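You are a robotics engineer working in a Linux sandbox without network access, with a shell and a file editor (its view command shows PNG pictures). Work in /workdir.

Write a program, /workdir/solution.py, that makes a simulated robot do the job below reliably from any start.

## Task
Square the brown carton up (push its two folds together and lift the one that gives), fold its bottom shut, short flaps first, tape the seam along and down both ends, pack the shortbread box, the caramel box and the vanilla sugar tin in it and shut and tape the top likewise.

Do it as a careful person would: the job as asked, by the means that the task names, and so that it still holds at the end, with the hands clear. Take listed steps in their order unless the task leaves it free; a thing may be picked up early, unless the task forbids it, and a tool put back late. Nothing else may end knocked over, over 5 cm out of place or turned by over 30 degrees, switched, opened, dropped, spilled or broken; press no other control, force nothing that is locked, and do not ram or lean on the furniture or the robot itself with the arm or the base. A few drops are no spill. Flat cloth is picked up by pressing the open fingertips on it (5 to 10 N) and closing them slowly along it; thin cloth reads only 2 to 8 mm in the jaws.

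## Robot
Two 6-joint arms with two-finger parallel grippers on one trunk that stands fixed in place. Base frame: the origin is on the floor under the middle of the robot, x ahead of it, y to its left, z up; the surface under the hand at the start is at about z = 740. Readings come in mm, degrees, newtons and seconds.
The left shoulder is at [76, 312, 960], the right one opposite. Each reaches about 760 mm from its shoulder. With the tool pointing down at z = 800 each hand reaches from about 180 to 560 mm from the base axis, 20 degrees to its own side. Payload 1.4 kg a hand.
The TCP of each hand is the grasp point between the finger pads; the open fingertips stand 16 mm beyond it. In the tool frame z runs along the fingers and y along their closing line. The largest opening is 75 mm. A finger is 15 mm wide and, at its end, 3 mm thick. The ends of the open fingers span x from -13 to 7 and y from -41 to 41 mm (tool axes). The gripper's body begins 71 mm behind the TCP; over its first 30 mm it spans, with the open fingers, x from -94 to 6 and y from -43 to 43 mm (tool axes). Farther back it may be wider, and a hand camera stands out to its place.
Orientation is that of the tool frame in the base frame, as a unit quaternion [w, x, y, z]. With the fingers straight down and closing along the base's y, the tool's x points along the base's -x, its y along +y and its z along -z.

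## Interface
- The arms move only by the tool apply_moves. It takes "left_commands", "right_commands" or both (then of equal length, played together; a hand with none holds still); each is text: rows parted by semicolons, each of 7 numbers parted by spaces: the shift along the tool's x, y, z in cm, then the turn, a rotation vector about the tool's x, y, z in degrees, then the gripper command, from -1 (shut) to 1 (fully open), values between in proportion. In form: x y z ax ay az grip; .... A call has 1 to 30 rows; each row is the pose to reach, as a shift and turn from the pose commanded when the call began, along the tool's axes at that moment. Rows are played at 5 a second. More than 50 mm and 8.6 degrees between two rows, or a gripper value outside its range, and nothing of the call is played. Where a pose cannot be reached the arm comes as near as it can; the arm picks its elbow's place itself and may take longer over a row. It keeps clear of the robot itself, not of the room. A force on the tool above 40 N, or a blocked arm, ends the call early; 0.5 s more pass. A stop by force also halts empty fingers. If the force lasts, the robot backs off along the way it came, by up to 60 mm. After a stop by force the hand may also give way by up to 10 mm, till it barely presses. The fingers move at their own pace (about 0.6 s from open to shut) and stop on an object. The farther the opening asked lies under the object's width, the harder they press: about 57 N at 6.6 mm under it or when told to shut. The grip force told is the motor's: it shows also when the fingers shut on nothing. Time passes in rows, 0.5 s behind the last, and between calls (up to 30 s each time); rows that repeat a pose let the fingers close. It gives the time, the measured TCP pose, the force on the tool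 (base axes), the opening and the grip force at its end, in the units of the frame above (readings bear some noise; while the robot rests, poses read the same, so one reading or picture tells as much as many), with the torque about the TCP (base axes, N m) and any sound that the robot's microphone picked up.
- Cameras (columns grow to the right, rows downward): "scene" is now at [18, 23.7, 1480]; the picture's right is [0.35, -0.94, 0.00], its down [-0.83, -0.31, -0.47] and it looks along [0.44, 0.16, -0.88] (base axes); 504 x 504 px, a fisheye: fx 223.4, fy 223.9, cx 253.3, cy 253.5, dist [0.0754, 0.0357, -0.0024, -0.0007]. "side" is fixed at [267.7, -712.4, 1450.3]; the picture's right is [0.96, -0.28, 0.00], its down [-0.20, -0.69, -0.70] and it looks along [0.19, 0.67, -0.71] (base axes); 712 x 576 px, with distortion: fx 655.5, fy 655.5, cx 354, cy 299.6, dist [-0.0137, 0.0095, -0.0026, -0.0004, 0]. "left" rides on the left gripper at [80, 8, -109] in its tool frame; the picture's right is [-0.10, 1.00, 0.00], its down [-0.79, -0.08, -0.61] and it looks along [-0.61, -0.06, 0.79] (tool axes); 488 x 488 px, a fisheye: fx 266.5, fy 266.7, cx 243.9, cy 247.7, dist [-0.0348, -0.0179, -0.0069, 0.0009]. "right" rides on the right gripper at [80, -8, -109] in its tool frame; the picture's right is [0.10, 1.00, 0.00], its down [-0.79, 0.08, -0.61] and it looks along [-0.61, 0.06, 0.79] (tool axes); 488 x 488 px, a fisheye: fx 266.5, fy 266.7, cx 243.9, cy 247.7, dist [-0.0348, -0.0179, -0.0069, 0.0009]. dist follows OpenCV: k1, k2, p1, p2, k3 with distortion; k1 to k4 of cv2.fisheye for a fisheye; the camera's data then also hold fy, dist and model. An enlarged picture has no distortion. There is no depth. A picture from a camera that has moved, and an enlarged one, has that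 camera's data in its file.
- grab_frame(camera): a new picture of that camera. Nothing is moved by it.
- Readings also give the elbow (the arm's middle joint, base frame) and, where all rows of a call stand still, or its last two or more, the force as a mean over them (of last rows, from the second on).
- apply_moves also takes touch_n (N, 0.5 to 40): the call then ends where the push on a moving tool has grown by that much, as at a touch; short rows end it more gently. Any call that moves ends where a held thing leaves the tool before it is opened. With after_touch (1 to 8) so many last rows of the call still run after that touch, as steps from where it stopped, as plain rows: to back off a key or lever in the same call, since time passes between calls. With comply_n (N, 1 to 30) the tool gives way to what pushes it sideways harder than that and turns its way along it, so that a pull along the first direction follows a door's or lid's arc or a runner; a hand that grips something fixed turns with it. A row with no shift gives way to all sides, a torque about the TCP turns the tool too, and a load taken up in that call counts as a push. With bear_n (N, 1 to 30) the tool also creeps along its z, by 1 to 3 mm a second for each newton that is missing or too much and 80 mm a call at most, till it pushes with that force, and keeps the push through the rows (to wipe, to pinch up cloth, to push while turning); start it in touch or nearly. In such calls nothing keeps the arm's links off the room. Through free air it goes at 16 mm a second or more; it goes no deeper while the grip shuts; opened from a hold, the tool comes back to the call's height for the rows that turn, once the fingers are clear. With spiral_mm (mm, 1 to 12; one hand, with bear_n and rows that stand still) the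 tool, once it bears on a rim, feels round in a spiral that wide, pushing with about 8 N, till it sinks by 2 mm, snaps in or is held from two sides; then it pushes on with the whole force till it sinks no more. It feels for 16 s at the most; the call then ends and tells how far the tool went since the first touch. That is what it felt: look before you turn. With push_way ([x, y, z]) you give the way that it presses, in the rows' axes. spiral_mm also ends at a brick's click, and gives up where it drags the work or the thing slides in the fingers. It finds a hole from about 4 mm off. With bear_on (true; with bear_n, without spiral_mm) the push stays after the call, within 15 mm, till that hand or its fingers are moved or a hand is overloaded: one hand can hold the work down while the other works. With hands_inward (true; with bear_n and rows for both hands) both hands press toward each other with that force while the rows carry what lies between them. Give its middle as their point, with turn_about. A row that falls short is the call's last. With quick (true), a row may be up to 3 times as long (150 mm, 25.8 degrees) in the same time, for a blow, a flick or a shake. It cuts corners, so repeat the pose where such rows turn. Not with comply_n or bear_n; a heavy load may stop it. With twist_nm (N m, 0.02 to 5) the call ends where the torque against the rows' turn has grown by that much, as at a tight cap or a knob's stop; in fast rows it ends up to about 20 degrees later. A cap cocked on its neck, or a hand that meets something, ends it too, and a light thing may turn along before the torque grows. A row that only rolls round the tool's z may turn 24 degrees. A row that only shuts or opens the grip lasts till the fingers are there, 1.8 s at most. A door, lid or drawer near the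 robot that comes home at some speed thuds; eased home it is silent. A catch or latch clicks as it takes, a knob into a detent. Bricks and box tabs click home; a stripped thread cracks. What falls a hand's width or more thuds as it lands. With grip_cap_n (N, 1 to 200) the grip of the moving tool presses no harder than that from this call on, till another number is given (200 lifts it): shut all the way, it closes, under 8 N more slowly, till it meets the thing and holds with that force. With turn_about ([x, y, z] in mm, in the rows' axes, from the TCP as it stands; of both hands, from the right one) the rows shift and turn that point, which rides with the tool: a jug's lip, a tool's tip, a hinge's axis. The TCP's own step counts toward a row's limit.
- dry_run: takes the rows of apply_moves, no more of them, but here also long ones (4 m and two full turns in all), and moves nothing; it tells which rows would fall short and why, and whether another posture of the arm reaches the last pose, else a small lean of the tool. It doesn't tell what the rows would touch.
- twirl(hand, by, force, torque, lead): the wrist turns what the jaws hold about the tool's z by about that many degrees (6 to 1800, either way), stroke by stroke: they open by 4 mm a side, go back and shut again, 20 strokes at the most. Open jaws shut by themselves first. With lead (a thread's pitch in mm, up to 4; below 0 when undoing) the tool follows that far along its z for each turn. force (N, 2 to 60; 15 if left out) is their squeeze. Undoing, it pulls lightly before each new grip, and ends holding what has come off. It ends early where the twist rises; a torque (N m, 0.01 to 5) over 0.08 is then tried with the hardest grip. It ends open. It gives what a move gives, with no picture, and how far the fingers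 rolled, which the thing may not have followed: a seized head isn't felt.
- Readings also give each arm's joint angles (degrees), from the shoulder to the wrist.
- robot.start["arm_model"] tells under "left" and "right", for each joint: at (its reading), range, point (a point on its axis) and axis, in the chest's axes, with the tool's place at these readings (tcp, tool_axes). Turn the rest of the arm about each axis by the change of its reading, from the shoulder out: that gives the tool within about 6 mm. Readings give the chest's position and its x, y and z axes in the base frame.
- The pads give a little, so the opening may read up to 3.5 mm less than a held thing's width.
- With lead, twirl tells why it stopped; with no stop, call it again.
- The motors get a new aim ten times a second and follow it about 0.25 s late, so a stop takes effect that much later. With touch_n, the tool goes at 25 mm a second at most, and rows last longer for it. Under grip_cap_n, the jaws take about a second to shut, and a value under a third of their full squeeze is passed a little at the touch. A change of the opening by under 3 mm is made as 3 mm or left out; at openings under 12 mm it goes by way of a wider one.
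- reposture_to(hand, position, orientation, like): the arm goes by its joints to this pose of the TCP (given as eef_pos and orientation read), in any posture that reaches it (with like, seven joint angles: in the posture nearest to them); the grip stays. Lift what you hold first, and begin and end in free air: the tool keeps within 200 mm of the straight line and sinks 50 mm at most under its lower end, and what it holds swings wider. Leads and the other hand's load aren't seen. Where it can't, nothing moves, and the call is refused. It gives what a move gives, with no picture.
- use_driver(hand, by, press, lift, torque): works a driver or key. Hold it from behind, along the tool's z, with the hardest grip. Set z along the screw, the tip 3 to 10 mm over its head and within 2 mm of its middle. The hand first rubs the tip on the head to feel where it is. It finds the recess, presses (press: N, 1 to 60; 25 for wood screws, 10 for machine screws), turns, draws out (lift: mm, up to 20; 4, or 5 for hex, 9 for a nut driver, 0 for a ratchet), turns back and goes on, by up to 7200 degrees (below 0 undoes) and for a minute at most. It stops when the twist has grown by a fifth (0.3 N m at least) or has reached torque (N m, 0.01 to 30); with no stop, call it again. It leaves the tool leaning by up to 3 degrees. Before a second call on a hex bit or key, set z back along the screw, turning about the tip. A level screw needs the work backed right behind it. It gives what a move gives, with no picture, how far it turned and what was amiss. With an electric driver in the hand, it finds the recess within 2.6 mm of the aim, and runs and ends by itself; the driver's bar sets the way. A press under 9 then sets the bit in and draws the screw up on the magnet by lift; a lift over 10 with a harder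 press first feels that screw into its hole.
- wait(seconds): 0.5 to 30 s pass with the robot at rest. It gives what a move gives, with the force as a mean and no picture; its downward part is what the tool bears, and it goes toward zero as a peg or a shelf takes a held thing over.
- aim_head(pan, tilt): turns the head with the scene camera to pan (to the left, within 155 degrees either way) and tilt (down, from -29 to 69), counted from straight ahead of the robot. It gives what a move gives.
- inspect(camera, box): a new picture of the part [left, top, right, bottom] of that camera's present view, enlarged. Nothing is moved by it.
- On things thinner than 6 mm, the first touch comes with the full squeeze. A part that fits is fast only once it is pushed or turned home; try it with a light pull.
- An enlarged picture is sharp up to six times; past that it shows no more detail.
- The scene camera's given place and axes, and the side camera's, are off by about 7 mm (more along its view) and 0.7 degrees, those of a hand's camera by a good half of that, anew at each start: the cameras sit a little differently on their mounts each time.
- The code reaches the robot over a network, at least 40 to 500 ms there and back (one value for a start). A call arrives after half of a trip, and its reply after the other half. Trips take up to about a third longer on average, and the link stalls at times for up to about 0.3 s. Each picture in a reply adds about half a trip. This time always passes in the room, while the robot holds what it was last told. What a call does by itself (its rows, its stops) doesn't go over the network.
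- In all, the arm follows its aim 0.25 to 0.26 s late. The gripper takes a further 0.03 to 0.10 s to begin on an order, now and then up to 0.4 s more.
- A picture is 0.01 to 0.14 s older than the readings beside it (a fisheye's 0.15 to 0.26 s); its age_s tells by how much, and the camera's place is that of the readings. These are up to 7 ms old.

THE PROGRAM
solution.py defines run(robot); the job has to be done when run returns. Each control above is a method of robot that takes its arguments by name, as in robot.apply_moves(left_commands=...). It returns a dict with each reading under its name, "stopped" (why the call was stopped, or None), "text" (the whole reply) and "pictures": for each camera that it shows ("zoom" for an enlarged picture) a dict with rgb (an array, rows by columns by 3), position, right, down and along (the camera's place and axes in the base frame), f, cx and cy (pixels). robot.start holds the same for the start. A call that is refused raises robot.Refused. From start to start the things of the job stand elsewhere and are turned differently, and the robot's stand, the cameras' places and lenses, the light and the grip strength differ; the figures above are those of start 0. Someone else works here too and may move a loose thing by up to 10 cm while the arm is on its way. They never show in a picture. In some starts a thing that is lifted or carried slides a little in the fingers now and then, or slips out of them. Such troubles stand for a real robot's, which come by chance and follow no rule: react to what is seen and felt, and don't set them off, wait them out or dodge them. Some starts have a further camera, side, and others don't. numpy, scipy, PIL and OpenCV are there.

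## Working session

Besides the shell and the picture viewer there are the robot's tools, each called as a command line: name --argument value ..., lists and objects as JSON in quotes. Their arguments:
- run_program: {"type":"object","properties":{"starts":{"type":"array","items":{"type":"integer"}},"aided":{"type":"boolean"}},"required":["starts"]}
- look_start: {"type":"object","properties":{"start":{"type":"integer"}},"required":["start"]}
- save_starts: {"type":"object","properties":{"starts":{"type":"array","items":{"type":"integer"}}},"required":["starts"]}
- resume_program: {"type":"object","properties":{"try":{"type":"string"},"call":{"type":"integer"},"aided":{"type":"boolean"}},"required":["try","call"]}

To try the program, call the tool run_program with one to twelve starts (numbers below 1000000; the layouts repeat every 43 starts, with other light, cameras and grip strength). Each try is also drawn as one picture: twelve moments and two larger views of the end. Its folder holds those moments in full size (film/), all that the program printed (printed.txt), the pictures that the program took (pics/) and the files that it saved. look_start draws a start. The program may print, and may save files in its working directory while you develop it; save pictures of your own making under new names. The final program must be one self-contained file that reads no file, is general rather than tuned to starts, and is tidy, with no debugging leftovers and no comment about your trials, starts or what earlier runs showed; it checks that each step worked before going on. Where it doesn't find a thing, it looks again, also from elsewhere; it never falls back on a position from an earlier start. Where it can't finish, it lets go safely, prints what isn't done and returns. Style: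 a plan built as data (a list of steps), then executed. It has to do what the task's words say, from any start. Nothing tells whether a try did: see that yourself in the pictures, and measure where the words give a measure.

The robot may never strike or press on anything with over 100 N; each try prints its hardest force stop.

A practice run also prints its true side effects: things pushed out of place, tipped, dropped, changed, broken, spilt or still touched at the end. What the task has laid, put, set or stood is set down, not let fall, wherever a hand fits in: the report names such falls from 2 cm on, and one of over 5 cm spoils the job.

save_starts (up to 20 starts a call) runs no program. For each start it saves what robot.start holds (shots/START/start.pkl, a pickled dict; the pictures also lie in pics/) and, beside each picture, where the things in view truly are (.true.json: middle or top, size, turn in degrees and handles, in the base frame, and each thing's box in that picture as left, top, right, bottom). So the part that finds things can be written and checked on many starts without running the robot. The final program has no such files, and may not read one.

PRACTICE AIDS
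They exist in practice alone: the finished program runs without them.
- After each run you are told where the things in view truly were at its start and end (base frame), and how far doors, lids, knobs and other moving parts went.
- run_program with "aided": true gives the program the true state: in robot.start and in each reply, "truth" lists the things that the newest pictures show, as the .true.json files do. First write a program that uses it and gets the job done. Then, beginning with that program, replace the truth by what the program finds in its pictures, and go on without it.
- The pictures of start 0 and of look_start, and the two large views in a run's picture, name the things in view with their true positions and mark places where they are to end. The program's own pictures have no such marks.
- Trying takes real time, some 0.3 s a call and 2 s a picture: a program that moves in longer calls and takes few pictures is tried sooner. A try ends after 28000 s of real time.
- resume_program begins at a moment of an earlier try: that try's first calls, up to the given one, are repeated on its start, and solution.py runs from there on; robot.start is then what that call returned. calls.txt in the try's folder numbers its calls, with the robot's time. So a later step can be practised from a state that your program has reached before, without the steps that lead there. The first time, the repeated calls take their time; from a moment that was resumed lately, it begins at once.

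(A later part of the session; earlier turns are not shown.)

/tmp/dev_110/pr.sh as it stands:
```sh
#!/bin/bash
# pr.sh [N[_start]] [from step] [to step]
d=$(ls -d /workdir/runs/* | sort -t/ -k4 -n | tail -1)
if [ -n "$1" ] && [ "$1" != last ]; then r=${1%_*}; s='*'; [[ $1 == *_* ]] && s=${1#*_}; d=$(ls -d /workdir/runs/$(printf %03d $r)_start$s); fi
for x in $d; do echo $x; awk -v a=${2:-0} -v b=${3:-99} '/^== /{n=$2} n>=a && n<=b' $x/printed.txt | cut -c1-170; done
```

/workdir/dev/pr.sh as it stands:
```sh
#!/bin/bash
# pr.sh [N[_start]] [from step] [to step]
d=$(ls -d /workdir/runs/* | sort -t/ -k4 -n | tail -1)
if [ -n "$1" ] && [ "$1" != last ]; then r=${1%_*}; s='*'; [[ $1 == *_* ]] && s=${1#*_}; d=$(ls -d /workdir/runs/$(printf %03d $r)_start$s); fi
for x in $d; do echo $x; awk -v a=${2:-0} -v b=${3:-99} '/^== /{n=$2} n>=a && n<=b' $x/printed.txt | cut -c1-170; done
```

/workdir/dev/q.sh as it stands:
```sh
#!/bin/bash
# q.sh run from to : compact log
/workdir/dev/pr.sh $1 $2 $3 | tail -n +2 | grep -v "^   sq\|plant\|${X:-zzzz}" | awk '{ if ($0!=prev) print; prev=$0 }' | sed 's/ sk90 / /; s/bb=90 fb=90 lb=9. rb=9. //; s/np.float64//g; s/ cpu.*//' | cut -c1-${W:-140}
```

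```bash
cd /workdir/dev; cat bench.py; cat strokes.py
```

```text
# ---------------------------------------------------------------- the bench

SURVEY_POSTURES = ((-4, 16, 107, 75, 40, -28), (-12, 5, 135, 25, 36, 48), (17, -26, 146, -3, 41, 58),
                   (20, -17, 149, 7, 90, 78), (54, 22, 107, 48, 144, 19), (45, 38, 75, 65, 113, -9),
                   (54, 51, 49, 62, 95, 40), (56, -26, 98, 78, 99, 16), (31, -1, 123, 19, 129, -31),
                   (67, 11, 118, 48, 114, -94))

SEAM = [(x, CARD) for x in (40, 60, 80)]
LEFT_END, RIGHT_END = ([(s * (HALF[0] + 2), z) for z in (-28, -34, -40)] for s in (1, -1))

Form = namedtuple("Form", "pose size skew flaps", defaults=(None,))
Form.__doc__ = "How the carton is: lying, with its length, or standing, with its rim's height and its flaps' angles."


def with_flaps(form, angle, *sides):
    return form._replace(flaps=tuple(angle if side in sides else form.flaps[side] for side in range(4)))


def is_shut(form):
    return bool(form.flaps) and min(form.flaps) >= 90


def panels_of(form):
    return carton_panels(form.flaps, form.size, form.skew) if form.flaps else tube_panels(form.skew, form.size)


def flap_rim(corner, u, v, pitch=6.0):
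    return np.vstack([line(corner, corner + v, pitch), line(corner + u, corner + u + v, pitch),
                      line(corner + v, corner + u + v, pitch)])


def looks_of(form):
    """The carton's edges that show in a picture, and how well they have to match it."""
    panels = panels_of(form)
    if not form.flaps:
        return (FLAT_CARTON, 0.35) if form.skew < 10 else (Shape(panels), 0.38)
    if is_shut(form):
        return Shape(block(vec(*HALF, form.size / 2) + CARD / 2, (0, 0, (CARD - form.size) / 2))), 0.27
    lines = [flap_rim(*flap) for flap in panels[4:]]
    for (corner, u, v), angle in zip(panels, form.flaps):
        lines += [line(corner, corner + v), line(corner + v, corner + u + v)] + [line(corner, corner + u)] * (angle > 25)
    return Shape(panels, np.vstack(lines)), 0.26


class Bench:
    """What is known of the table and the things on it, and the looks that keep it up to date."""

    def __init__(self, rig):
        self.rig, self.boxes = rig, rig.boxes
        self.edge, self.edges, self.gun = None, None, None
        self.forms, self.fallen = [], set()

    @property
    def form(self):
        return self.forms[0]

    @property
    def carton(self):
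        return self.form.pose

    def aside(self, *hands, wide=False):
        """Takes hands out of the head's view."""
        for hand in hands:
            s = SIGN[hand]
            self.rig.travel(hand, Pose((200, 560 * s, 1000), turn(Z, 60 * s) @ DOWN) if wide
                            else Pose((290, 390 * s, 1000), DOWN))

    def calibrate(self):
        """Finds, from pictures of the table by all cameras, how the arms and cameras differ from their readings."""
        rig = self.rig
        rig.adopt(rig.bias, Pose())
        self.boxes.update(low=(Pose((450, 0, 780)), vec(300, 700, 40)), high=(Pose((720, 0, 890)), vec(220, 700, 150)))
        rig.set_jaws(75, *HANDS)
        self.aside(*HANDS, wide=True)
        rig.call("aim_head", pan=0, tilt=58)
        rig.look()
        views = [rig.look(vec(450, y, TABLE), radius) for y, radius in ((-120, 340), (270, 350), (-480, 385))]
        shots = []
        for hand in HANDS:
            for q in SURVEY_POSTURES:
                rig.travel(hand, rig.bias[hand].true(tool_at(hand, q)))
                view = rig.snapshot(hand)
                shots.append((hand, rig.read(hand), view))
            self.aside(hand, wide=True)
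        rig.adopt(*calibrate(views, shots))

    def survey(self):
        """Finds the table's edge, the leaflet, the goods and the gun with their boards, and the flat carton."""
        self.aside(*HANDS, wide=True)
        view = self.rig.look()
        self.edge = table_edge(view)
        score, foot, lean = find_leaflet(Edges(view))
        if score < 0.5:
            raise Trouble("the leaflet was not found")
        sheet = vec(22, LEAFLET_WIDTH / 2, LEAFLET_HEIGHT / 2)
        self.boxes["leaflet"] = (foot * Pose(R=turn(Y, lean))).along(20, 0, sheet[2]), sheet
        middle = [self.find_goods(name) for name in GOODS][1]
        for name, size, load in (("goods board", GOODS_BOARD, middle), ("gun board", GUN_BOARD, self.find_gun(view))):
            guess = flat_pose(*load.p[:2], TABLE + size[2] / 2, load.yaw)
            self.boxes[name] = self.find(name, [(Shape(block(size / 2)[-1:]), 0.4, guess)], 30, 12)[0], size / 2
        self.expect(Form(flat_pose(415, -75, TABLE, -5), TALL + FLAP, 2))
        self.find_carton(140, 35)
        for name in ("low", "high"):
            self.boxes.pop(name, None)

    def find(self, name, candidates, shift, swing, hand=None):
        """The pose and the number of the best of some shapes, each given with the match it needs and a guess.

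        The first look is the head's, or that of a hand over the thing. The next ones go farther afield.
        """
        points = np.vstack([guess.at(shape.wire[:, :3]) for shape, _, guess in candidates])
        middle = (points.min(0) + points.max(0)) / 2
        size = np.linalg.norm(points - middle, axis=1).max()
        for attempt in range(3):
            if attempt:
                self.aside(*HANDS, wide=True)
                shift, swing = max(shift, 125), max(swing, 35)
            if hand and not attempt:
                view = self.rig.glance(hand)
            else:
                view = self.rig.look(middle, size + 0.6 * shift) if attempt < 2 else self.look_over(middle)
            self.edges = Edges(view)
            fits = [fit(self.edges, shape, guess, shift, swing, 5 + shift / 45) for shape, _, guess in candidates]
            spare = [score - needed for (score, _), (_, needed, _) in zip(fits, candidates)]
            if max(spare) > (0 if attempt or hand else 0.03):
                return fits[np.argmax(spare)][1], np.argmax(spare)
        raise Trouble("the %s was not found" % name)

    def look_over(self, point):
        """A picture of a place by the camera of the nearer hand."""
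        hand = "left" if point[1] > 0 else "right"
        out = unit((point - arm_base(hand)) * (1, 1, 0))
        reach = np.clip((point - arm_base(hand)) @ out - 160, 230, 380)
        self.rig.travel(hand, Pose(arm_base(hand) + reach * out + 40 * Z, aim(-Z, -out)))
        view = self.rig.glance(hand)
        self.aside(hand, wide=True)
        return view

    def level_at(self, point, board):
        """The height at which a thing rests: on its board, across the board's edge or on the table."""
        if board not in self.boxes:
            return BOARD_TOP
        frame, half = self.boxes[board]
        return np.interp(np.max(np.abs(frame.local(point)[:2]) - half[:2]), (-10, 30), (BOARD_TOP, TABLE))

    def find_goods(self, name):
        """Finds one of the goods by its colour and edges; one that has fallen may lie on any face."""
        (size, colour), upright = GOODS[name], Pose(R=turn(Y, 90))
        ways = [(size / 2, Pose()), (size[[0, 2, 1]] / 2, Pose()), (size / 2, upright)][:3 if name in self.fallen else 1]
        for attempt in range(3):
            if attempt:
                self.aside(*HANDS, wide=True)
            last = self.boxes[name][0].p if name in self.boxes else vec(500, 200, TABLE)
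            view = self.rig.look() if attempt < 2 else self.look_over(last)
            guess = spot(view, colour, BOARD_TOP + 0.7 * size[2])
            edges = Edges(self.rig.look(guess, 90) if attempt < 2 else view)
            fits = []
            for half, way in ways:
                extent = np.abs(way.R @ half)
                start = flat_pose(*guess[:2], self.level_at(guess, "goods board") + extent[2], 0)
                score, pose = fit(edges, Shape(block(extent)), start, extent[2] - 6, 90, 5)
                fits.append((score * (top_share(edges.view, pose, extent, colour) > 0.2), pose * way, half))
            score, pose, half = max(fits, key=lambda found: found[0])
            print('  goods',name[:5],[round(f[0],2) for f in fits],fm([*pose.p,pose.yaw]),fm([*TRUTH[name]['centre'],TRUTH[name]['yaw']]) if name in TRUTH else '')
            if score > 0.28:
                self.boxes[name] = pose, half
                return pose
        raise Trouble("the %s was not found" % name)

    def refind_goods(self, name, hand):
        """A closer look at one of the goods from a hand over it; the head looks for it if it is gone."""
        pose, half = self.boxes[name]
        level = flat_pose(*pose.p, Pose(R=aim(Z, cross(pose.R[:, 1], Z))).yaw)
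        way, view = level.inv() * pose, self.rig.glance(hand)
        extent = np.abs(way.R @ half)
        score, level = fit(Edges(view), Shape(block(extent)), level, 16, 10, 4)
        print('   refind %.2f top %.2f'%(score,top_share(view, level, extent, GOODS[name][1])), fm([*level.p[:2],level.yaw]), fm([*TRUTH[name]['centre'],TRUTH[name]['yaw']]) if name in TRUTH else '')
        if score < 0.3 or top_share(view, level, extent, GOODS[name][1]) < 0.2:
            raise Trouble("the %s is not where it was" % name)
        self.boxes[name] = level * way, half
        return level * way

    def in_carton(self, name):
        """Whether the right hand, from over the open carton, sees one of the goods in it."""
        inside = self.carton.at(level_grid((-90, 90), (-65, 65), 55 - SHORT, 3))
        s = share(self.rig.glance("right"), inside, GOODS[name][1]); print('   inside %.2f'%s)
        return s > 0.04

    def note_gun(self, pose):
        self.gun, self.boxes["gun"] = pose, (pose, vec(155, 62, 29))
        return pose

    def find_gun(self, view=None, hand=None):
        """The gun, by its colour in a whole picture, or else near where it was."""
        guess, shift, swing = self.gun, 20, 15
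        if view:
            x, y, _ = spot(view, RED, 795)
            guess = flat_pose(x, y, self.level_at(vec(x, y, 0), "gun board") + GUN_LEVEL, 0)
            shift, swing = 120, 180 if "gun" in self.fallen else 40
        return self.note_gun(self.find("tape gun", [(GUN, 0.45, guess)], shift, swing, hand)[0])

    def expect(self, *forms):
        """Notes the forms that the carton may have by now, the likeliest first."""
        corners = np.array([corner + a * u + b * v for corner, u, v in panels_of(forms[0]) for a in (0, 1) for b in (0, 1)])
        low, high = corners.min(0), corners.max(0)
        self.forms, self.boxes["carton"] = forms, (forms[0].pose.along(*(low + high) / 2), (high - low) / 2)

    def find_carton(self, shift=20, swing=10):
        """Finds the carton, and which of the expected forms it has."""
        pose, best = self.find("carton", [(*looks_of(form), form.pose) for form in self.forms], shift, swing)
        self.expect(self.forms[best]._replace(pose=pose))
        return pose

    def measure_flap(self, side, angles):
        """Finds, in the last picture of the carton, which of some angles a flap has come to rest at."""
        def score(angle):
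            panels = panels_of(with_flaps(self.form, angle, side))
            wire = flap_rim(*panels[4 + side], 4)
            wire = wire[unhidden(wire[:, :3], self.carton.local(self.edges.view.pose.p), panels)]
            return self.edges.at(self.carton.at(wire[:, :3]), wire[:, 3:] @ self.carton.R.T, 1.5) if len(wire) else 0.0

        self.expect(with_flaps(self.form, max(angles, key=score), side))
        return self.form.flaps[side]

    def shows_tape(self, view, places):
        """Whether a picture shows tape at some places along and over the seam's line: more orange than the card beside it."""
        def orange(y):
            points = self.carton.at([[(x, y + dy, z) for dy in (-6, 0, 6)] for x, z in places])
            red, _, blue = np.median(view.sample(points), axis=(0, 1)) + 10
            return math.log(red / blue)

        print('   orange',[round(orange(y),2) for y in (-52,0,52)])
        return orange(0) > min(orange(-52), orange(52)) + 0.2

    def tell_way_up(self):
        """Tells, by the tape on its seam, whether the standing carton has its shut bottom up or its open top."""
        x, y, _ = self.carton.p
        self.expect(Form(flat_pose(x, y, TABLE + TALL, self.carton.yaw), TALL, 90, (90,) * 4))
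        if not self.shows_tape(self.edges.view, SEAM):
            self.expect(Form(self.carton.moved((SHORT - TALL) * Z), SHORT, 90, (0,) * 4))


# ---------------------------------------------------------------- the carton
#
# A standing carton's frame lies in the middle of its walls' upper rim, with x along the seam to the
# robot's left. Its sides count from there: 0 left end, 1 near side, 2 right end, 3 far side.
# A lying carton's frame lies on the table under its middle, with x from its open end away.

HALF = (112.0, 76.5)
WALL, FLAP, CARD = 101.0, 75.0, 3.0
TALL, SHORT = WALL + FLAP + 0.5, WALL + CARD
PINCH_OPENING = 64.0
FINGERS = np.array([(x, side * y, z) for x, y, z in ((-4, 3, TIP), (7, 3, TIP), (-50, 15, -34), (7, 15, -34))
                    for side in (1, -1)])


def hinge(carton, side):
    """A frame on the middle of a flap's crease: x outward, y along the crease."""
    return (carton * Pose(R=turn(Z, 90 * side))).along(HALF[side % 2], 0, 0)


def on_flap(crease, angle, radius, along=0.0):
    return crease.at(-radius * sin(angle), along, radius * cos(angle))


def flap_panel(side, angle):
    crease, half = hinge(Pose(), side).along(0.5, 0, 1.5 * (side % 2)), HALF[1 - side % 2] - 1.5
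    return crease.at(0, -half, 0), 2 * half * crease.R[:, 1], on_flap(crease, angle, FLAP) - crease.p


def carton_panels(flaps, height, skew=90):
    walls = [(crease.at(1.5, -half, 0), 2 * half * crease.R[:, 1], -height * Z)
             for side in range(4) for crease, half in [(hinge(Pose(), side), HALF[1 - side % 2] + 1.5)]]
    shear = np.array([X, (cos(skew), sin(skew), 0), Z])
    return [np.array(panel) @ shear for panel in walls + [flap_panel(side, angle) for side, angle in enumerate(flaps)]]


def tube_panels(skew, length=TALL + FLAP):
    """The lying, open carton, with its ends' walls raised to an angle."""
    rise = 2 * HALF[1] * vec(0, -cos(skew), sin(skew))
    corners = [vec(-length / 2, y, 3) for y in (HALF[0], -HALF[0])]
    corners += [corners[1] + rise, corners[0] + rise]
    return [(a, b - a, length * X) for a, b in zip(corners, corners[1:] + corners[:1])]


def ground(carton):
    """The frame on the table under a standing carton, with x away from the robot."""
    return flat_pose(*carton.p[:2], TABLE, carton.yaw - 90)


def finger(flat, along, y, z, lean, tilt):
    """Shut fingers beside a lying carton, leaning their tips to its left and forward."""
    return tip_at(flat.at(along, y, z), flat.R @ turn(Y, -tilt) @ turn(X, lean) @ DOWN)


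def drag_strokes(flat, goal, along, tilt):
    """Slides the flat carton under a fingertip of each hand."""
    way = unit(goal.p - flat.p)
    return {hand: [Key(finger(frame, along, 110 * s - 75, z, -20 * s, tilt), push * (0.7 * pull * way - Z))
                   for frame, z, push, pull in ((flat, 60, 0, 0), (flat, 15, 0, 0), (flat, 3, 4, 0), (goal, 3, 4, 1),
                                                (goal, 3, 2, 0), (goal, 60, 0, 0))] for hand, s in SIGN.items()}


def beside_fold(flat, hand, gap, z, along, tilt):
    return finger(flat, along, *((HALF[0] + gap, z, -22) if hand == "left" else (-265 - gap, z, 0)), tilt)


def squeeze_keys(flat, along, tilt, push, angle, lean=0):
    """A fingertip against each fold of the carton, when its right wall has risen to an angle."""
    y, z = -112 - 152 * cos(angle), (152 - angle / 4) * sin(angle)
    return {"left": Key(finger(flat, along, 111 + angle / 20, 0, -22 - angle / 12, tilt),
                        -push * flat.R[:, 1] - (3 + push / 6) * Z),
            "right": Key(finger(flat, along, y, z, lean, tilt), push * flat.R[:, 1] - max(0, 2 - angle) * Z)}


def squeeze_strokes(flat, along, tilt):
    """Pushes the flat carton's folds together and follows the right one up."""
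    rows = [squeeze_keys(flat, along, tilt, *row) for row in (
        (3, 0), (9, 1), (16, 4), (4, 45), (3, 60, -3), (3, 75, -6), (2, 85, -9), (2, 95, -10))]
    rows += [{"left": finger(flat, along, 118, 4, -30, tilt), "right": finger(flat, along, y, z, 0, tilt)}
             for y, z in ((-170, 135), (-205, 132), (-250, 150))]
    return {hand: [beside_fold(flat, hand, -25, 60, along, tilt)] + [row[hand] for row in rows] for hand in HANDS}


def overturn_strokes(tube, skew, shift, along, tilt):
    """Raises the leaning walls by their crest and tips them over so far that they spring back to square.

    The left hand keeps the carton from sliding until the crest can be pressed down.
    """
    def crest(angle, slid, out=0.0, push=0.0, pin=0.0):
        point = tube.at(along, -112 - slid - 150 * cos(angle), 4 + 150 * sin(angle))
        R = tube.R @ turn(Y, -tilt) @ turn(X, np.interp(angle, (50, 95), (0, -42))) @ DOWN
        force = tube.R @ (push * vec(0, sin(angle), cos(angle)) + pin * vec(0, cos(angle), -sin(angle)))
        return Key(Pose(point - R @ vec(0, 7 + out, -14), R), force, point)

    def foot(y, z, lean=-30, push=0.0):
        return Key(finger(tube, along, y, z, lean, tilt), -push * tube.R[:, 1])

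    left = [foot(135, 50), foot(124, 10), foot(117, 6)]
    right = [Key(crest(skew, 0, 25).pose.moved(50 * Z)), crest(skew, 0, 25), crest(skew, 0, 5)]
    for angle, share, push, pin in ((50, 0.1, 1.5, 0), (70, 0.5, 2.5, 0), (88, 1, 3, 1), (100, 1, 3, 7)):
        if angle > skew + 5 or pin > 1:
            left.append(foot(111 - share * shift, 7, min(-30, -0.45 * angle), push / sin(angle) + 0.5))
            right.append(crest(angle, share * shift, 0, push, pin))
    over = [crest(angle, shift, out, push, pin) for angle, out, push, pin in (
        (112, 0, 2.5, 6), (128, 0, 3, 4), (115, 0, 1, 0), (100, 0, 0, 0), (88, 0, 0, 0), (85, 40, 0, 0))]
    return {"left": left, "right": right}, foot(135 - shift, 90, -45), over


def laid(height):
    """A standing carton's frame in that of the same carton lying on its near side."""
    return Pose(((FLAP - height) / 2, 0, HALF[1] + 1.5), aim(-X, Y))


def tipped(carton, height, angle):
    """A standing carton tipped about the lower edge of its near side."""
    return carton.turned(carton.R[:, 0], -angle, carton.at(0, HALF[1] + 1.5, -height))


def raising(lying, goal, height, bend, sag):
    """The carton's poses from lying to standing at a goal, each with the angle by which the pinched flap is bent outward.

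    To spare the wrist, the flap is bent outward at the start and may sag inward at the end.
    """
    risen = tipped(lying * laid(height), height, -90)
    return [(tipped(risen.blend(goal, share), height, 90 - angle).moved(lift * Z), flap) for angle, share, lift, flap in (
        (0, 0, 0, bend), (28, 0, 2, max(10, bend - 24)), (50, 0.5, 24, 10), (78 - sag, 1, 26, 12), (78 - sag, 1, 0, 12),
        (90, 1, -1, -sag))]


def flap_grip(carton, side, facing, roll, along, bend=0.0, flap=None):
    """The tool pinching a flap: facing one way along the crease, leaning along it by roll, and bent outward.

    The flap is bent as far as the tool, unless an angle is given for it.
    """
    point = on_flap(hinge(carton, side), -(bend if flap is None else flap), FLAP - 23, along)
    return Pose(point, hinge(carton, side).R @ turn(Y, bend) @ turn(X, roll) @ aim(-Z, facing * Y))


def pinch_stroke(path, side, grip):
    """Comes on to a flap, pinches it and carries the carton along a path."""
    (start, bend), balls = path[0], hand_balls(PINCH_OPENING)[:14]
    reaching = flap_grip(start, side, *grip, bend, 0)
    centres = hinge(start, side).local(reaching.at(balls[:, :3]))
    depth = FLAP - np.min((centres[:, 2] - balls[:, 3])[(centres[:, 0] < 0) & (np.abs(centres[:, 1]) < HALF[0] + 10)])
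    outside = reaching.moved((depth + 16) * start.R[:, 2])
    keys = [flap_grip(pose, side, *grip, flap) for pose, flap in path]
    return [outside.moved(60 * (1 - start.R[2, 2]) * Z), outside, reaching, *keys[:-1], Key(keys[-1], -2 * Z),
            keys[-1].moved(50 * Z - 22 * keys[-1].R[:, 2])]


def pull_stroke(carton, goal, side, grip):
    """Pinches an upright flap and slides the standing carton to a goal."""
    return pinch_stroke([(carton, 0), (goal, 0), (goal, 0)], side, grip)


def tow_stroke(carton, goal, heading, tilt):
    """Presses on the middle of the carton's top with both open fingertips and slides it to a goal."""
    way = unit(goal.p - carton.p)
    return [Key(finger(pose.turned(Z, heading - 90), 0, 0, z, 0, tilt), push * (0.25 * pull * way - Z))
            for pose, z, push, pull in ((carton, 80, 0, 0), (carton, 40, 0, 0), (carton, 6, 10, 0), (goal, 6, 10, 1))]


def rolling(start, goal, follow):
    """The tall carton rolled away from the robot on to its far side: rows of its middle and of how far the hands have turned.

    Start and goal lie on the table under its middle, with x forward.
    The hands follow it up to an angle; then its edge is set down and the table turns it the rest of the way.
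    """
    def posed(angle, share, lift):
        forward = up * (sin(angle) - 1) - ahead * cos(angle)
        middle = share * forward * X + (ahead * sin(angle) + up * cos(angle) + lift) * Z
        return start.blend(goal, share) * Pose(middle, turn(Y, angle)), min(angle, follow)

    ahead, up, last = HALF[1] + 1.5, TALL / 2, min(follow, 80)
    return [posed(*row) for row in ((0, 0, 0), (8, 0, 10), (last / 2, 0.45, 14), (last, 1, 12), (last, 1, 0),
                                    (45 + last / 2, 1, -2), (90, 1, -4))]


def clamp_stroke(hand, path, roll, lean, tilt):
    """One hand's part in clamping the carton's ends between the fingertips and taking it along a path."""
    s = SIGN[hand]

    def key(row, gap, push, lift=0.0):
        pose, turned = row
        seam = pose.R[:, 1]
        R = np.column_stack([cross(seam, Z), seam, Z]) @ turn(Y, turned - tilt) @ turn(X, -s * lean) @ turn(Z, s * roll)
        return Key(tip_at(pose.at(12, s * (HALF[0] + 4 + gap), 18) + lift * Z, R @ DOWN), -s * push * seam)

    return [key(path[0], 40, 0, 40), key(path[0], 14, 0), key(path[0], 0, 2), *(key(row, 0, 7) for row in path),
            key(path[-1], 3, 0, 4), key(path[-1], 35, 0, 25)]


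def fold_stroke(carton, side, first, roll, tilt, slope):
    """Folds a flap from an angle by pressing down, first on its rim with a slope of the shut fingers, then with their tips.

    The hand is rolled about itself and tilted along the crease; it leans inward as far as the slope asks.
    A short flap is bent past level; over a long one the hand rises to clear the other.
    """
    crease, long = hinge(carton, side), side % 2
    R = turn(X, tilt) @ turn(Z, roll) @ aim(-Z, X)
    slopes = np.radians(np.arange(120))
    reach = -FINGERS @ R.T @ np.array([np.sin(slopes), 0 * slopes, np.cos(slopes)])
    own = np.argmax(reach[4:].max(0) >= reach[:4].max(0))
    end, root = FINGERS[reach[:4, own].argmax()], FINGERS[4 + reach[4:, own].argmax()]
    R = turn(Y, slope - own) @ R
    flank = end + 22 * (root - end) / np.linalg.norm((R @ (root - end))[::2])
    along = np.clip(R[1] @ (end - vec(-25, 0, -60)), -45, 45)
    angles = [first - 5, first - 5, first, max(first + 5, 14), max(first + 8, 38), 90 - slope]
    if long:
        rows = zip(angles + [76, 84, 90, 93], (0, 0, 16, 16, 14, 12, 12, 13, 13, 15), [25, -2] + [0] * 8, [0] * 6 + [10, 20, 24, 24])
    else:
        rows = zip(angles + [82, 92, 108, 124], (0, 0, 12, 12, 7, 6, 6, 6, 7, 7), [25, -2] + [0] * 8, [0] * 10)
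    keys = []
    for angle, push, lift, rise in rows:
        axes = turn(Y, rise) @ R
        if angle <= 90 - slope:
            touching, radius = flank, FLAP
        else:
            touching, radius = min(FINGERS[:4], key=lambda corner: axes @ corner @ vec(cos(angle), 0, sin(angle))), 53
        point = on_flap(crease, angle, radius, along + R[1] @ (touching - end)) + (lift + CARD * long) * Z
        keys.append(Key(Pose(point - crease.R @ axes @ touching, crease.R @ axes), -push * Z, point))
    return keys


def crimp_stroke(carton, side, facing, tilt, along):
    """Presses a half-folded short flap into the carton with one fingertip, while the other comes down outside the wall."""
    crease = hinge(carton, side)
    R = crease.R @ turn(X, -facing * tilt) @ aim(-Z, facing * Y)
    return [Key(tip_at(crease.at(-inset, facing * along, up), R), -push * Z)
            for inset, up, push in ((5, 85, 0), (5, 35, 0), (5, 0, 4), (9, -30, 6))]


# ---------------------------------------------------------------- the tape gun
#
# Its frame has x from the handle to the roller and z up as it lies on its side.

GUN_WEIGHT, GUN_CENTRE = 4.3, vec(35, 0, 0)
GUN_BALLS = np.array([(a, -20, 0, 17) for a in range(-140, -10, 25)]
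                     + [(39 + 32 * cos(t), 6 + 32 * sin(t), c, 24) for t in range(0, 360, 45) for c in (-8, 8)]
                     + [(a, b, c, 14) for a, b in ((100, -35), (125, -35), (140, -49)) for c in (-16, 16)], float)


def gun_grip(lean, working=True):
    """The tool on the handle, in the gun's frame; for work its camera looks toward the roll."""
    return Pose((-48 if working else -55, -20, 0), turn(Y, -lean) @ aim(-Z, X if working else -X))


def reaching(pose):
    return [pose.along(0, 0, -65), pose]


def gun_balls(grip):
    return [np.column_stack([grip.local(GUN_BALLS[:, :3]), GUN_BALLS[:, 3]])]


def gun_at(carton, along, up, slant):
    """The gun over the seam's line, with its roller at a place and its handle rising at a slant."""
    R = turn(Y, -slant) @ np.column_stack([-X, Z, Y])
    return carton * Pose(vec(along, 0, up) - R @ GUN_ROLLER, R)


def tape_stroke(carton, grip, places):
    """Keys from rows of the roller's place, the slant and the pushes along the seam and down."""
    return [Key(gun_at(carton, along, up, slant) * grip, carton.R @ vec(forward, 0, -down), carton.at(along, 0, up))
            for along, up, slant, forward, down in places]


def up_the_end(push):
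    return (-150, -55, 110, 0, 0), (-123, -55, 110, 0, 0), (-123, -55, 110, push, 0), (-123, -5, 105, push, 0)


def down_the_end(push):
    return (124, -8, 38, 0, 0), (123, -8, 38, -push, 0), (123, -58, 38, -push, 1)


def cutting(slant):
    return (123, -58, 48, -6, 1), (123, -58, slant, -5, 0)


ON_TO_THE_TOP = (-122, 12, 95, 2, 0), (-110, 22, 85, 0, 0), (-98, 19, 80, 0, 1), (-92, 16, 80, 1, 5), (-55, 16, 80, 1, 7)
ALONG_THE_SEAM = (-20, 16, 65, 1, 7), (20, 16, 50, 1, 7), (60, 16, 42, 1, 7), (95, 16, 38, 1, 7)
OVER_THE_EDGE = (110, 16, 38, 1, 5), (117, 14, 38, 1, 3), (123, 6, 38, 0, 2)
OFF_THE_END = (126, -58, 55, 0, 0), (150, -50, 55, 0, 0), (160, 40, 55, 0, 0)
PIN_OPENING = 42.0


def hold_stroke(carton, pitch, yaw):
    """Presses both long flaps down near the left end, with a fingertip on each."""
    R = carton.R @ turn(Z, yaw) @ turn(Y, 90 - pitch) @ aim(-Z, X)
    return [Key(Pose(carton.at(75, 0, up) - R @ vec(5, 0, TIP), R), -push * Z)
            for up, push in ((75, 0), (45, 0), (25, 8), (8, 15), (4, 18))]


def pin_stroke(carton, roll, lean, heading):
    """Pins the carton to the table with both fingertips, and draws it toward the roller."""
    R = carton.R @ turn(Z, heading) @ turn(Y, lean) @ turn(Z, roll) @ DOWN
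    return [Key(tip_at(carton.at(70, -55, up), R), carton.R @ vec(pull, 0, -push))
            for up, push, pull in ((45, 0, 0), (12, 0, 0), (7, 18, 0), (7, 18, 3))]


# ---------------------------------------------------------------- the goods
#
# Their frames lie in their middles, with x along their length.

GRIP_DEPTH = 22.0


def goods_grip(size, ahead, facing, pitch=0, tilt=0, twist=0):
    """The tool on a box's long sides, some way ahead of its middle, with the camera facing one of its ends.

    A tilt or twist across the box is gone once the fingers have shut: the box turns to lie flat between them.
    """
    return tip_at(vec(facing * ahead, 0, size[2] / 2 - GRIP_DEPTH + abs(tilt) / 7),
                  turn(Z, twist) @ turn(X, tilt) @ turn(Y, pitch) @ aim(-Z, facing * X))


def goods_balls(size, grip):
    centres = np.outer(np.linspace(-1, 1, 5) * (size[0] / 2 - 18), X)
    return np.column_stack([grip.local(centres), np.full(5, math.hypot(*size[1:]) / 2 - 3)])


def lane_stroke(carton, size, lane, facing, lean):
    """Lowers a box lengthwise on to one side of the floor.

    The hand weaves, so that first its heel and then its camera pass the short flaps, and tilts away from the wall.
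    """
    end, tilt = 2 * CARD + size[2] - GRIP_DEPTH + 3.5, math.copysign(8, lane)
    keys = [tip_at(carton.at(facing * ahead, share * lane, up - SHORT),
                   carton.R @ turn(X, share * tilt - lean * (up > 150)) @ aim(-Z, facing * X))
            for ahead, share, up in ((12, 0, 202 + size[2] - GRIP_DEPTH), (12, 0, 165), (12, 0, 105), (6, 0.6, 90), (-12, 1, 78),
                                     (-12, 1, 56), (-3, 1, end + 8), (-3, 1, end))]
    return keys + [Key(keys[-1], -3 * Z)]


def top_stroke(carton, size, base, lean):
    """Lays a box crosswise on the others, out of the short flaps' way; the near flap passes between hand and camera."""
    end = 2 * CARD + base + size[2] - GRIP_DEPTH
    keys = [tip_at(carton.at(0, 24, up - SHORT), carton.R @ turn(X, -lean * (up > 150)) @ aim(-Z, Y))
            for up in (204 + size[2] - GRIP_DEPTH, 165, 125, end + 8, end)]
    return keys + [Key(keys[-1], -3 * Z)]
```

```bash
cd /workdir/dev; W=230 ./q.sh 111_2 12 13; echo ======; W=230 ./q.sh 111_14 12 14
```

```text
== 12 roll it on to its side [0] call 301 t 850
  plan clamping ('-50', {'right': (0, 45, 30)})
  plan towing ('15', ('right', 0, 20))
  see carton (445 -175 133) sc 0.34  err (2.1 0.9 0.2)
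   tow lag (-6 -1 0)
tow     R(430 -184 915) F(1 3 6) o63.9 <> c(382 -227 866) y-47 t90 ft=3 lw=88 
   tow lag (-5 -0 0)
tow     R(429 -186 915) F(3 2 9) o63.9 <> c(381 -228 866) y-47 t90 ft=4 lw=88 
  see carton (438 -178 133) sc 0.32  err (2.3 1.3 0.4)
  plan clamping ('-50', {'right': (0, 45, 30)})
  plan towing ('15', ('right', 0, 20))
  see carton (438 -178 133) sc 0.34  err (2.3 1.3 0.4)
   tow lag (-9 -3 -0)
tow     R(435 -183 915) F(1 2 7) o63.5 <> c(379 -228 866) y-47 t90 lw=88 
   tow lag (-8 -3 -0)
tow     R(434 -184 915) F(2 2 8) o63.5 <> c(378 -229 866) y-47 t90 lw=88 
   tow lag (-5 0 -0)
tow     R(431 -186 916) F(2 2 6) o63.9 <> c(376 -231 866) y-47 t90 ft=4 lw=88 
  see carton (424 -182 134) sc 0.31 (retry 0.30)  err (0.4 3.1 0.8)
  plan clamping ('-50', {'right': (0, 45, 30)})
  plan towing ('15', ('right', 0, 20))
  see carton (425 -182 133) sc 0.33  err (1.0 3.1 0.3)
   tow lag (-0 -1 0)
tow     R(406 -185 915) F(2 -2 8) o63.5 <> c(364 -234 866) y-48 t90 lw=88 
  see carton (423 -182 132) sc 0.31  err (1.3 2.6 -0.3)
  plan clamping ('-50', {'right': (0, 45, 30)})
TROUBLE the carton is out of reach @ ['lay_down', 'shift']
 <> c(363 -234 866) y-48 t90 lw=88 
  see carton (421 -183 133) sc 0.32  err (-0.3 2.0 0.1)
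== 12 roll it on to its side [1] call 335 t 917
   orange [0.49, 1.03, 0.5]
  plan clamping ('-50', {'right': (0, 45, 30)})
  plan towing ('15', ('right', 0, 20))
  see carton (424 -184 133) sc 0.34  err (2.4 0.6 0.1)
   tow lag (-8 -4 -0)
tow     R(409 -182 915) F(2 -4 6) o63.9 <> c(363 -231 866) y-48 t90 lw=88 
   tow lag (-8 -3 -0)
tow     R(409 -182 916) F(3 -1 7) o63.9 <> c(363 -231 866) y-48 t90 lw=88 
   tow lag (-5 -2 -0)
tow     R(407 -183 916) F(2 -1 8) o63.5 <> c(362 -232 866) y-48 t90 lw=88 
  see carton (418 -185 132) sc 0.31  err (2.7 0.5 -0.0)
  plan clamping ('-50', {'right': (0, 45, 30)})
  plan towing ('15', ('right', 0, 20))
  see carton (418 -184 132) sc 0.32  err (3.3 1.1 -0.3)
   tow lag (-8 -4 -0)
tow     R(413 -182 916) F(-1 -2 5) o63.9 <> c(359 -231 866) y-48 t90 bt=3 lw=88 
   tow lag (-8 -4 -0)
tow     R(412 -183 916) F(1 -1 8) o63.9 <> c(359 -231 866) y-48 t90 bt=3 lw=88 
   tow lag (-7 -3 -0)
tow     R(412 -184 916) F(0 -2 6) o63.5 <> c(359 -232 866) y-48 t90 bt=3 lw=88 
  see carton (413 -185 133) sc 0.31  err (2.6 0.2 0.4)
  plan clamping ('-50', {'right': (0, 45, 30)})
  plan towing ('15', ('right', 0, 20))
  see carton (413 -185 133) sc 0.34  err (2.6 0.8 0.4)
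   tow lag (-5 -4 0)
tow     R(410 -183 915) F(-2 -2 7) o63.9 <> c(354 -232 866) y-48 t90 bt=4 lw=88 
   tow lag (-5 -3 0)
tow     R(410 -184 915) F(0 -0 8) o63.9 <> c(354 -232 866) y-48 t90 bt=4 lw=88 
   tow lag (-5 -2 0)
tow     R(410 -184 916) F(0 0 8) o63.9 <> c(354 -232 866) y-48 t90 bt=4 lw=88 
  see carton (408 -184 133) sc 0.33  err (0.4 2.1 0.4)
  plan clamping ('-50', {'right': (0, 45, 30)})
TROUBLE the carton is out of reach @ ['lay_down', 'shift']
 <> c(350 -236 866) y-47 t90 lw=88 
  see carton (408 -184 133) sc 0.34  err (-0.2 2.1 0.4)
== 12 roll it on to its side [2] call 372 t 984
   orange [0.48, 1.01, 0.49]
  plan clamping ('-50', {'right': (0, 45, 30)})
  plan towing ('15', ('right', 0, 20))
  see carton (410 -185 133) sc 0.35  err (2.5 0.7 0.4)
   tow lag (-4 5 0)
tow     R(386 -191 916) F(2 -4 10) o63.5 <> c(351 -235 866) y-47 t90 bt=2 lw=88 
   tow lag (1 -2 0)
tow     R(381 -183 915) F(2 -3 10) o63.5 <> c(345 -228 866) y-47 t90 lw=88 
  see carton (400 -177 134) sc 0.37  err (-0.2 1.2 0.3)
  plan clamping ('-50', {'right': (0, 45, 30)})
  plan towing ('15', ('right', 0, 20))
  see carton (400 -176 134) sc 0.38  err (-0.2 1.8 0.5)
   tow lag (-3 1 0)
tow     R(388 -188 915) F(0 0 7) o63.9 <> c(341 -230 866) y-46 t90 lw=88 
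  see carton (368 -120 90) sc 0.35 (retry 0.29)  err (-29.2 59.5 -43.9)
  plan clamping ('15', {'right': (0, 45, 30), 'left': (0, 45, 30)})
  plan packing_place [475.0 -190.0 844.0 | x -0.36 0.93 0.00]
  plan rolling ('10', ([395.0 -170.0 740.0 | x 0.98 0.21 0.00], 65))
  plan clamping ('10', {'right': (30, 45, 75), 'left': (0, 45, 45)})
  see carton (362 -120 90) sc 0.35 (retry 0.27)  err (-35.6 59.0 -44.1)
  plan clamping ('10', {'right': (30, 45, 75), 'left': (0, 45, 45)})
  see carton (363 -120 90) sc 0.36 (retry 0.27)  err (-34.9 59.0 -44.1)
  see carton (366 -120 90) sc 0.34  err (-102.9 50.0 -47.4)
   orange [0.5, 0.65, 0.6]
== 13 stand it on its bottom [0] call 408 t 1096
   flaps (-2, -20, -12, 12) 90
======
== 12 roll it on to its side [0] call 333 t 881
  plan clamping ('-50', {'right': (0, 45, 30)})
  plan towing ('15', ('right', 0, 35))
  see carton (494 -124 152) sc 0.39  err (7.2 -4.3 -0.2)
  plan towing ('15', ('right', 0, 35))
  see carton (489 -120 152) sc 0.41  err (1.6 -0.8 -0.2)
  plan towing ('15', ('right', 0, 35))
  see carton (488 -120 152) sc 0.40  err (1.0 -0.8 -0.2)
   tow lag (-8 7 -0)
tow     R(437 -132 919) F(2 -4 12) o63.5 <> c(413 -178 866) y-39 t90 bt=4 lw=88 
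   tow lag (0 -3 0)
tow     R(428 -122 919) F(2 -2 11) o63.5 <> c(405 -168 866) y-39 t90 bt=3 lw=88 
  see carton (454 -119 143) sc 0.33  err (7.5 -5.4 1.5)
  plan clamping ('-50', {'right': (0, 45, 30)})
  plan towing ('15', ('right', 0, 20))
  see carton (445 -113 142) sc 0.36  err (-1.5 0.8 0.6)
  plan towing ('15', ('right', 0, 20))
  see carton (446 -113 142) sc 0.36  err (-0.9 0.8 0.6)
   tow lag (-3 0 -0)
tow     R(432 -126 918) F(2 2 10) o63.7 <> c(394 -174 866) y-38 t90 ft=3 lw=88 
  see carton (436 -116 141) sc 0.36  err (-4.1 2.5 0.1)
  plan clamping ('-50', {'right': (0, 45, 30)})
  plan towing ('15', ('right', 0, 20))
  see carton (443 -117 141) sc 0.32  err (3.3 1.1 -0.4)
  plan towing ('15', ('right', 0, 20))
  see carton (439 -117 142) sc 0.32  err (-1.3 0.5 0.4)
   tow lag (4 2 0)
tow     R(431 -126 918) F(1 0 10) o63.7 <> c(388 -177 866) y-39 t90 ft=2 lw=88 
  see carton (434 -116 141) sc 0.36  err (-4.9 3.4 0.1)
  plan clamping ('-50', {'right': (0, 45, 30)})
TROUBLE the carton is out of reach @ ['lay_down', 'shift']
 <> c(387 -177 866) y-39 t90 ft=2 lw=88 
  see carton (434 -117 141) sc 0.38  err (-4.9 2.8 0.1)
== 12 roll it on to its side [1] call 370 t 951
   orange [0.35, 0.63, 0.32]
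  plan clamping ('-50', {'right': (0, 45, 30)})
  plan towing ('15', ('right', 0, 20))
  see carton (438 -118 141) sc 0.30  err (-0.8 1.5 0.1)
   tow lag (-12 -5 0)
tow     R(439 -118 919) F(-4 1 9) o63.5 <> c(388 -176 866) y-39 t90 lw=88 
   tow lag (-11 -4 -0)
tow     R(437 -119 920) F(1 3 8) o63.5 <> c(387 -177 866) y-39 t90 lw=88 
   tow lag (-8 -2 -0)
tow     R(434 -122 919) F(1 3 8) o63.7 <> c(385 -179 866) y-39 t90 ft=4 lw=88 
  see carton (422 -124 141) sc 0.36  err (-4.7 3.6 0.2)
  plan clamping ('-50', {'right': (0, 45, 30)})
  plan towing ('15', ('right', 0, 20))
  see carton (422 -125 141) sc 0.35  err (-4.7 3.0 0.2)
   tow lag (-3 -7 -0)
tow     R(412 -119 919) F(1 -3 9) o63.7 <> c(375 -178 866) y-41 t90 lw=88 
   tow lag (-4 -5 -0)
tow     R(413 -120 919) F(1 0 10) o63.7 <> c(375 -179 866) y-41 t90 lw=88 
   tow lag (-3 -3 -0)
tow     R(412 -122 919) F(3 1 10) o63.7 <> c(374 -180 866) y-41 t90 lw=88 
  see carton (419 -122 139) sc 0.36  err (-4.0 3.2 0.5)
  plan clamping ('2', {'right': (-30, 35, 60), 'left': (0, 45, 0)})
  plan towing ('15', ('right', 0, 20))
  see carton (414 -118 139) sc 0.34  err (-9.3 7.1 0.2)
  plan towing ('15', ('right', 0, 20))
  see carton (414 -118 139) sc 0.34  err (-9.9 7.1 0.2)
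   tow lag (-8 -6 -0)
tow     R(419 -120 919) F(-1 0 10) o63.7 <> c(375 -177 866) y-43 t90 bt=2 lw=88 
   tow lag (-8 -5 -0)
tow     R(418 -121 919) F(1 1 9) o63.7 <> c(375 -177 866) y-43 t90 bt=2 lw=88 
   tow lag (-6 -3 -0)
tow     R(417 -123 920) F(0 2 8) o63.7 <> c(373 -179 866) y-43 t90 lw=88 
  see carton (411 -121 137) sc 0.34  err (-9.6 7.8 0.3)
  plan clamping ('2', {'right': (-30, 35, 60), 'left': (0, 45, 0)})
  plan packing_place [465.0 -150.0 844.0 | x -0.64 0.77 0.00]
  plan rolling ('-18', ([420.0 -140.0 740.0 | x 0.98 0.21 0.00], 65))
  plan clamping ('2', {'right': (120, 35, 60), 'left': (30, 45, 30)})
  see carton (416 -126 137) sc 0.37  err (-4.8 3.0 0.0)
  plan clamping ('-6', {'right': (-30, 35, 60)})
TROUBLE the carton's ends are out of reach @ ['lay_down', 'approach', 'plan']
 <> c(366 -183 866) y-43 t90 lw=88 
  see carton (416 -125 137) sc 0.38  err (-4.8 3.6 0.3)
== 12 roll it on to its side [2] call 411 t 1051
   orange [0.36, 0.58, 0.32]
  plan clamping ('2', {'right': (-30, 35, 60), 'left': (0, 45, 0)})
  plan towing ('15', ('right', 0, 20))
  see carton (416 -126 137) sc 0.35  err (-4.8 3.0 0.3)
   tow lag (-8 -6 -0)
tow     R(418 -119 919) F(1 -1 10) o64.3 <> c(369 -176 866) y-44 t90 bt=3 lw=88 
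   tow lag (-8 -5 -0)
tow     R(418 -119 920) F(1 -1 8) o64.3 <> c(369 -176 866) y-44 t90 bt=3 lw=88 
   tow lag (-6 -4 -0)
tow     R(417 -121 920) F(3 -0 7) o64.3 <> c(368 -177 866) y-44 t90 lw=88 
  see carton (414 -123 137) sc 0.37  err (-3.5 3.3 0.4)
  plan clamping ('2', {'right': (120, 35, 60), 'left': (0, 45, 0)})
  plan towing ('15', ('right', 0, 20))
  see carton (412 -122 137) sc 0.34  err (-5.0 4.1 0.4)
   tow lag (-9 -7 -0)
tow     R(419 -121 919) F(-1 -1 8) o64.3 <> c(367 -171 866) y-48 t90 bt=3 lw=88 
   tow lag (-9 -6 -0)
tow     R(419 -122 920) F(1 0 9) o64.3 <> c(367 -171 866) y-48 t90 bt=3 lw=88 
   tow lag (-7 -5 -0)
tow     R(417 -123 920) F(1 1 7) o64.3 <> c(365 -172 866) y-48 t90 lw=88 
  see carton (420 -125 132) sc 0.34  err (-1.5 -0.3 -0.1)
  plan clamping ('11', {'right': (30, 35, 60), 'left': (0, 45, 0)})
  plan packing_place [465.0 -150.0 844.0 | x -0.64 0.77 0.00]
  plan rolling ('9', ([445.0 -140.0 740.0 | x 0.98 0.21 0.00], 65))
  plan clamping ('10', {'right': (60, 35, 75), 'left': (30, 45, 30)})
  see carton (416 -123 132) sc 0.35  err (-4.8 2.5 0.3)
  see carton (446 -143 102) sc 0.36  err (-2.2 -3.5 -0.1)
   orange [0.36, 0.62, 0.33]
TROUBLE the carton has not rolled over @ ['lay_down']
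 <> c(372 -154 866) y-77 t90 lw=88 
  see carton (446 -144 102) sc 0.46  err (-1.6 -4.1 -0.1)
== 12 roll it on to its side [3] call 446 t 1142
   orange [0.36, 0.62, 0.32]
  plan clamping ('11', {'right': (0, 45, 30), 'left': (0, 45, 30)})
  plan packing_place [465.0 -150.0 844.0 | x -0.64 0.77 0.00]
  plan rolling ('15', ([445.0 -140.0 740.0 | x 0.98 0.21 0.00], 65))
  plan clamping ('15', {'right': (60, 35, 75), 'left': (0, 45, 45)})
  see carton (446 -143 102) sc 0.45  err (-1.6 -3.5 -0.1)
  see carton (470 -126 103) sc 0.47  err (-46.8 -5.2 0.2)
   orange [0.37, 0.35, 0.34]
== 13 stand it on its bottom [0] call 454 t 1174
   flaps (0, -12, 10, 0) 90
== 14 pack the shortbread box [0] call 454 t 1174
  goods short [(0.79)] (573 361 769 -61) (574 362 769 119)
  plan relaying ('9', ([340.0 30.0 760.0 | x 0.50 0.87 0.00], -1))
   picking 10 (1, 0, 0, 0)
   refind 0.80 top 0.86 (578 363 -61) (574 362 769 119)
picked  L(579 362 797) F(-2 -2 -2) o54.0
down    L(341 28 761) F(0 2 3) o54.0
   refind 0.68 top 0.87 (343 28 60) (342 28 760 60)
picked  R(340 24 786) F(1 2 -2) o54.0
  see carton (470 -125 103) sc 0.36  err (-46.8 -4.4 0.2)
   !stop 480 stopped in row 16 (right hand): the arm was blocked; the commanded pos
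        L(201 559 984) F(-0 0 0) R(466 -109 911) F(1 0 4) o54.0 <> c(516 -117 896) y-78 t179 ft=3 lw=88 
TROUBLE a move was stopped: stopped in row 16 (right hand): the arm was blocked; the commanded pose is now the measured one @ ['pack', 'release', 'go', 'move']
 <> c(516 -117 896) y-78 t179 ft=3 lw=88 
down    R(325 15 764) F(-0 1 4) o54.0
  see carton (471 -127 102) sc 0.37  err (-47.4 -6.5 0.2)
== 14 pack the shortbread box [1] call 496 t 1274
  goods short [(0.8)] (325 18 760 60) (326 18 760 60)
  plan relaying ('10', ([340.0 30.0 760.0 | x 0.50 0.87 0.00], -1))
   refind 0.68 top 0.87 (327 18 60) (326 18 760 60)
picked  R(324 15 788) F(-0 1 -2) o54.0
  see carton (471 -124 102) sc 0.34  err (-48.0 -3.8 -0.0)
   !stop 511 stopped in row 16 (right hand): the arm was blocked; the commanded pos
        L(200 559 984) F(0 0 -0) R(468 -112 912) F(-0 -1 5) o54.0 <> c(518 -116 896) y-78 t179 ft=4 lw=87 
TROUBLE a move was stopped: stopped in row 16 (right hand): the arm was blocked; the commanded pose is now the measured one @ ['pack', 'release', 'go', 'move']
 <> c(518 -116 896) y-78 t179 ft=4 lw=87 
down    R(323 14 764) F(0 1 4) o54.0
  see carton (474 -126 102) sc 0.37  err (-47.3 -6.8 0.4)
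== 14 pack the shortbread box [2] call 527 t 1350
  goods short [(0.8)] (323 20 760 59) (324 20 760 60)
  plan relaying ('9', ([340.0 30.0 760.0 | x 0.50 0.87 0.00], -1))
   refind 0.68 top 0.88 (326 19 59) (324 20 760 60)
picked  R(322 15 789) F(-0 0 -2) o54.0
  see carton (473 -123 102) sc 0.35  err (-48.1 -4.1 0.4)
   !stop 542 stopped in row 17 (right hand): the arm was blocked; the commanded pos
        L(199 558 985) F(0 -1 -0) R(470 -104 908) F(-1 -1 5) o54.0 <> c(524 -114 896) y-80 t179 ft=3 lw=87 
TROUBLE a move was stopped: stopped in row 17 (right hand): the arm was blocked; the commanded pose is now the measured one @ ['pack', 'release', 'go', 'move']
 <> c(524 -114 896) y-80 t179 ft=3 lw=87 
down    R(325 13 763) F(0 0 4) o54.0
  see carton (479 -121 100) sc 0.36  err (-49.3 -4.5 -0.2)
== 14 pack the shortbread box [3] call 558 t 1427
  goods short [(0.81)] (326 18 760 59) (327 18 760 60)
  plan relaying ('8', ([310.0 15.0 760.0 | x 0.77 0.64 0.00], 1))
   refind 0.13 top 0.08 (329 38 60) (303 104 760 59)
TROUBLE the shortbread box is not where it was @ ['pack', 'pick', 'hover', '<lambda>', 'refind_goods']
 <> c(527 -113 895) y-80 t180 lw=87 
  see carton (479 -121 100) sc 0.37  err (-49.3 -4.5 -0.2)
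GAVE UP
```

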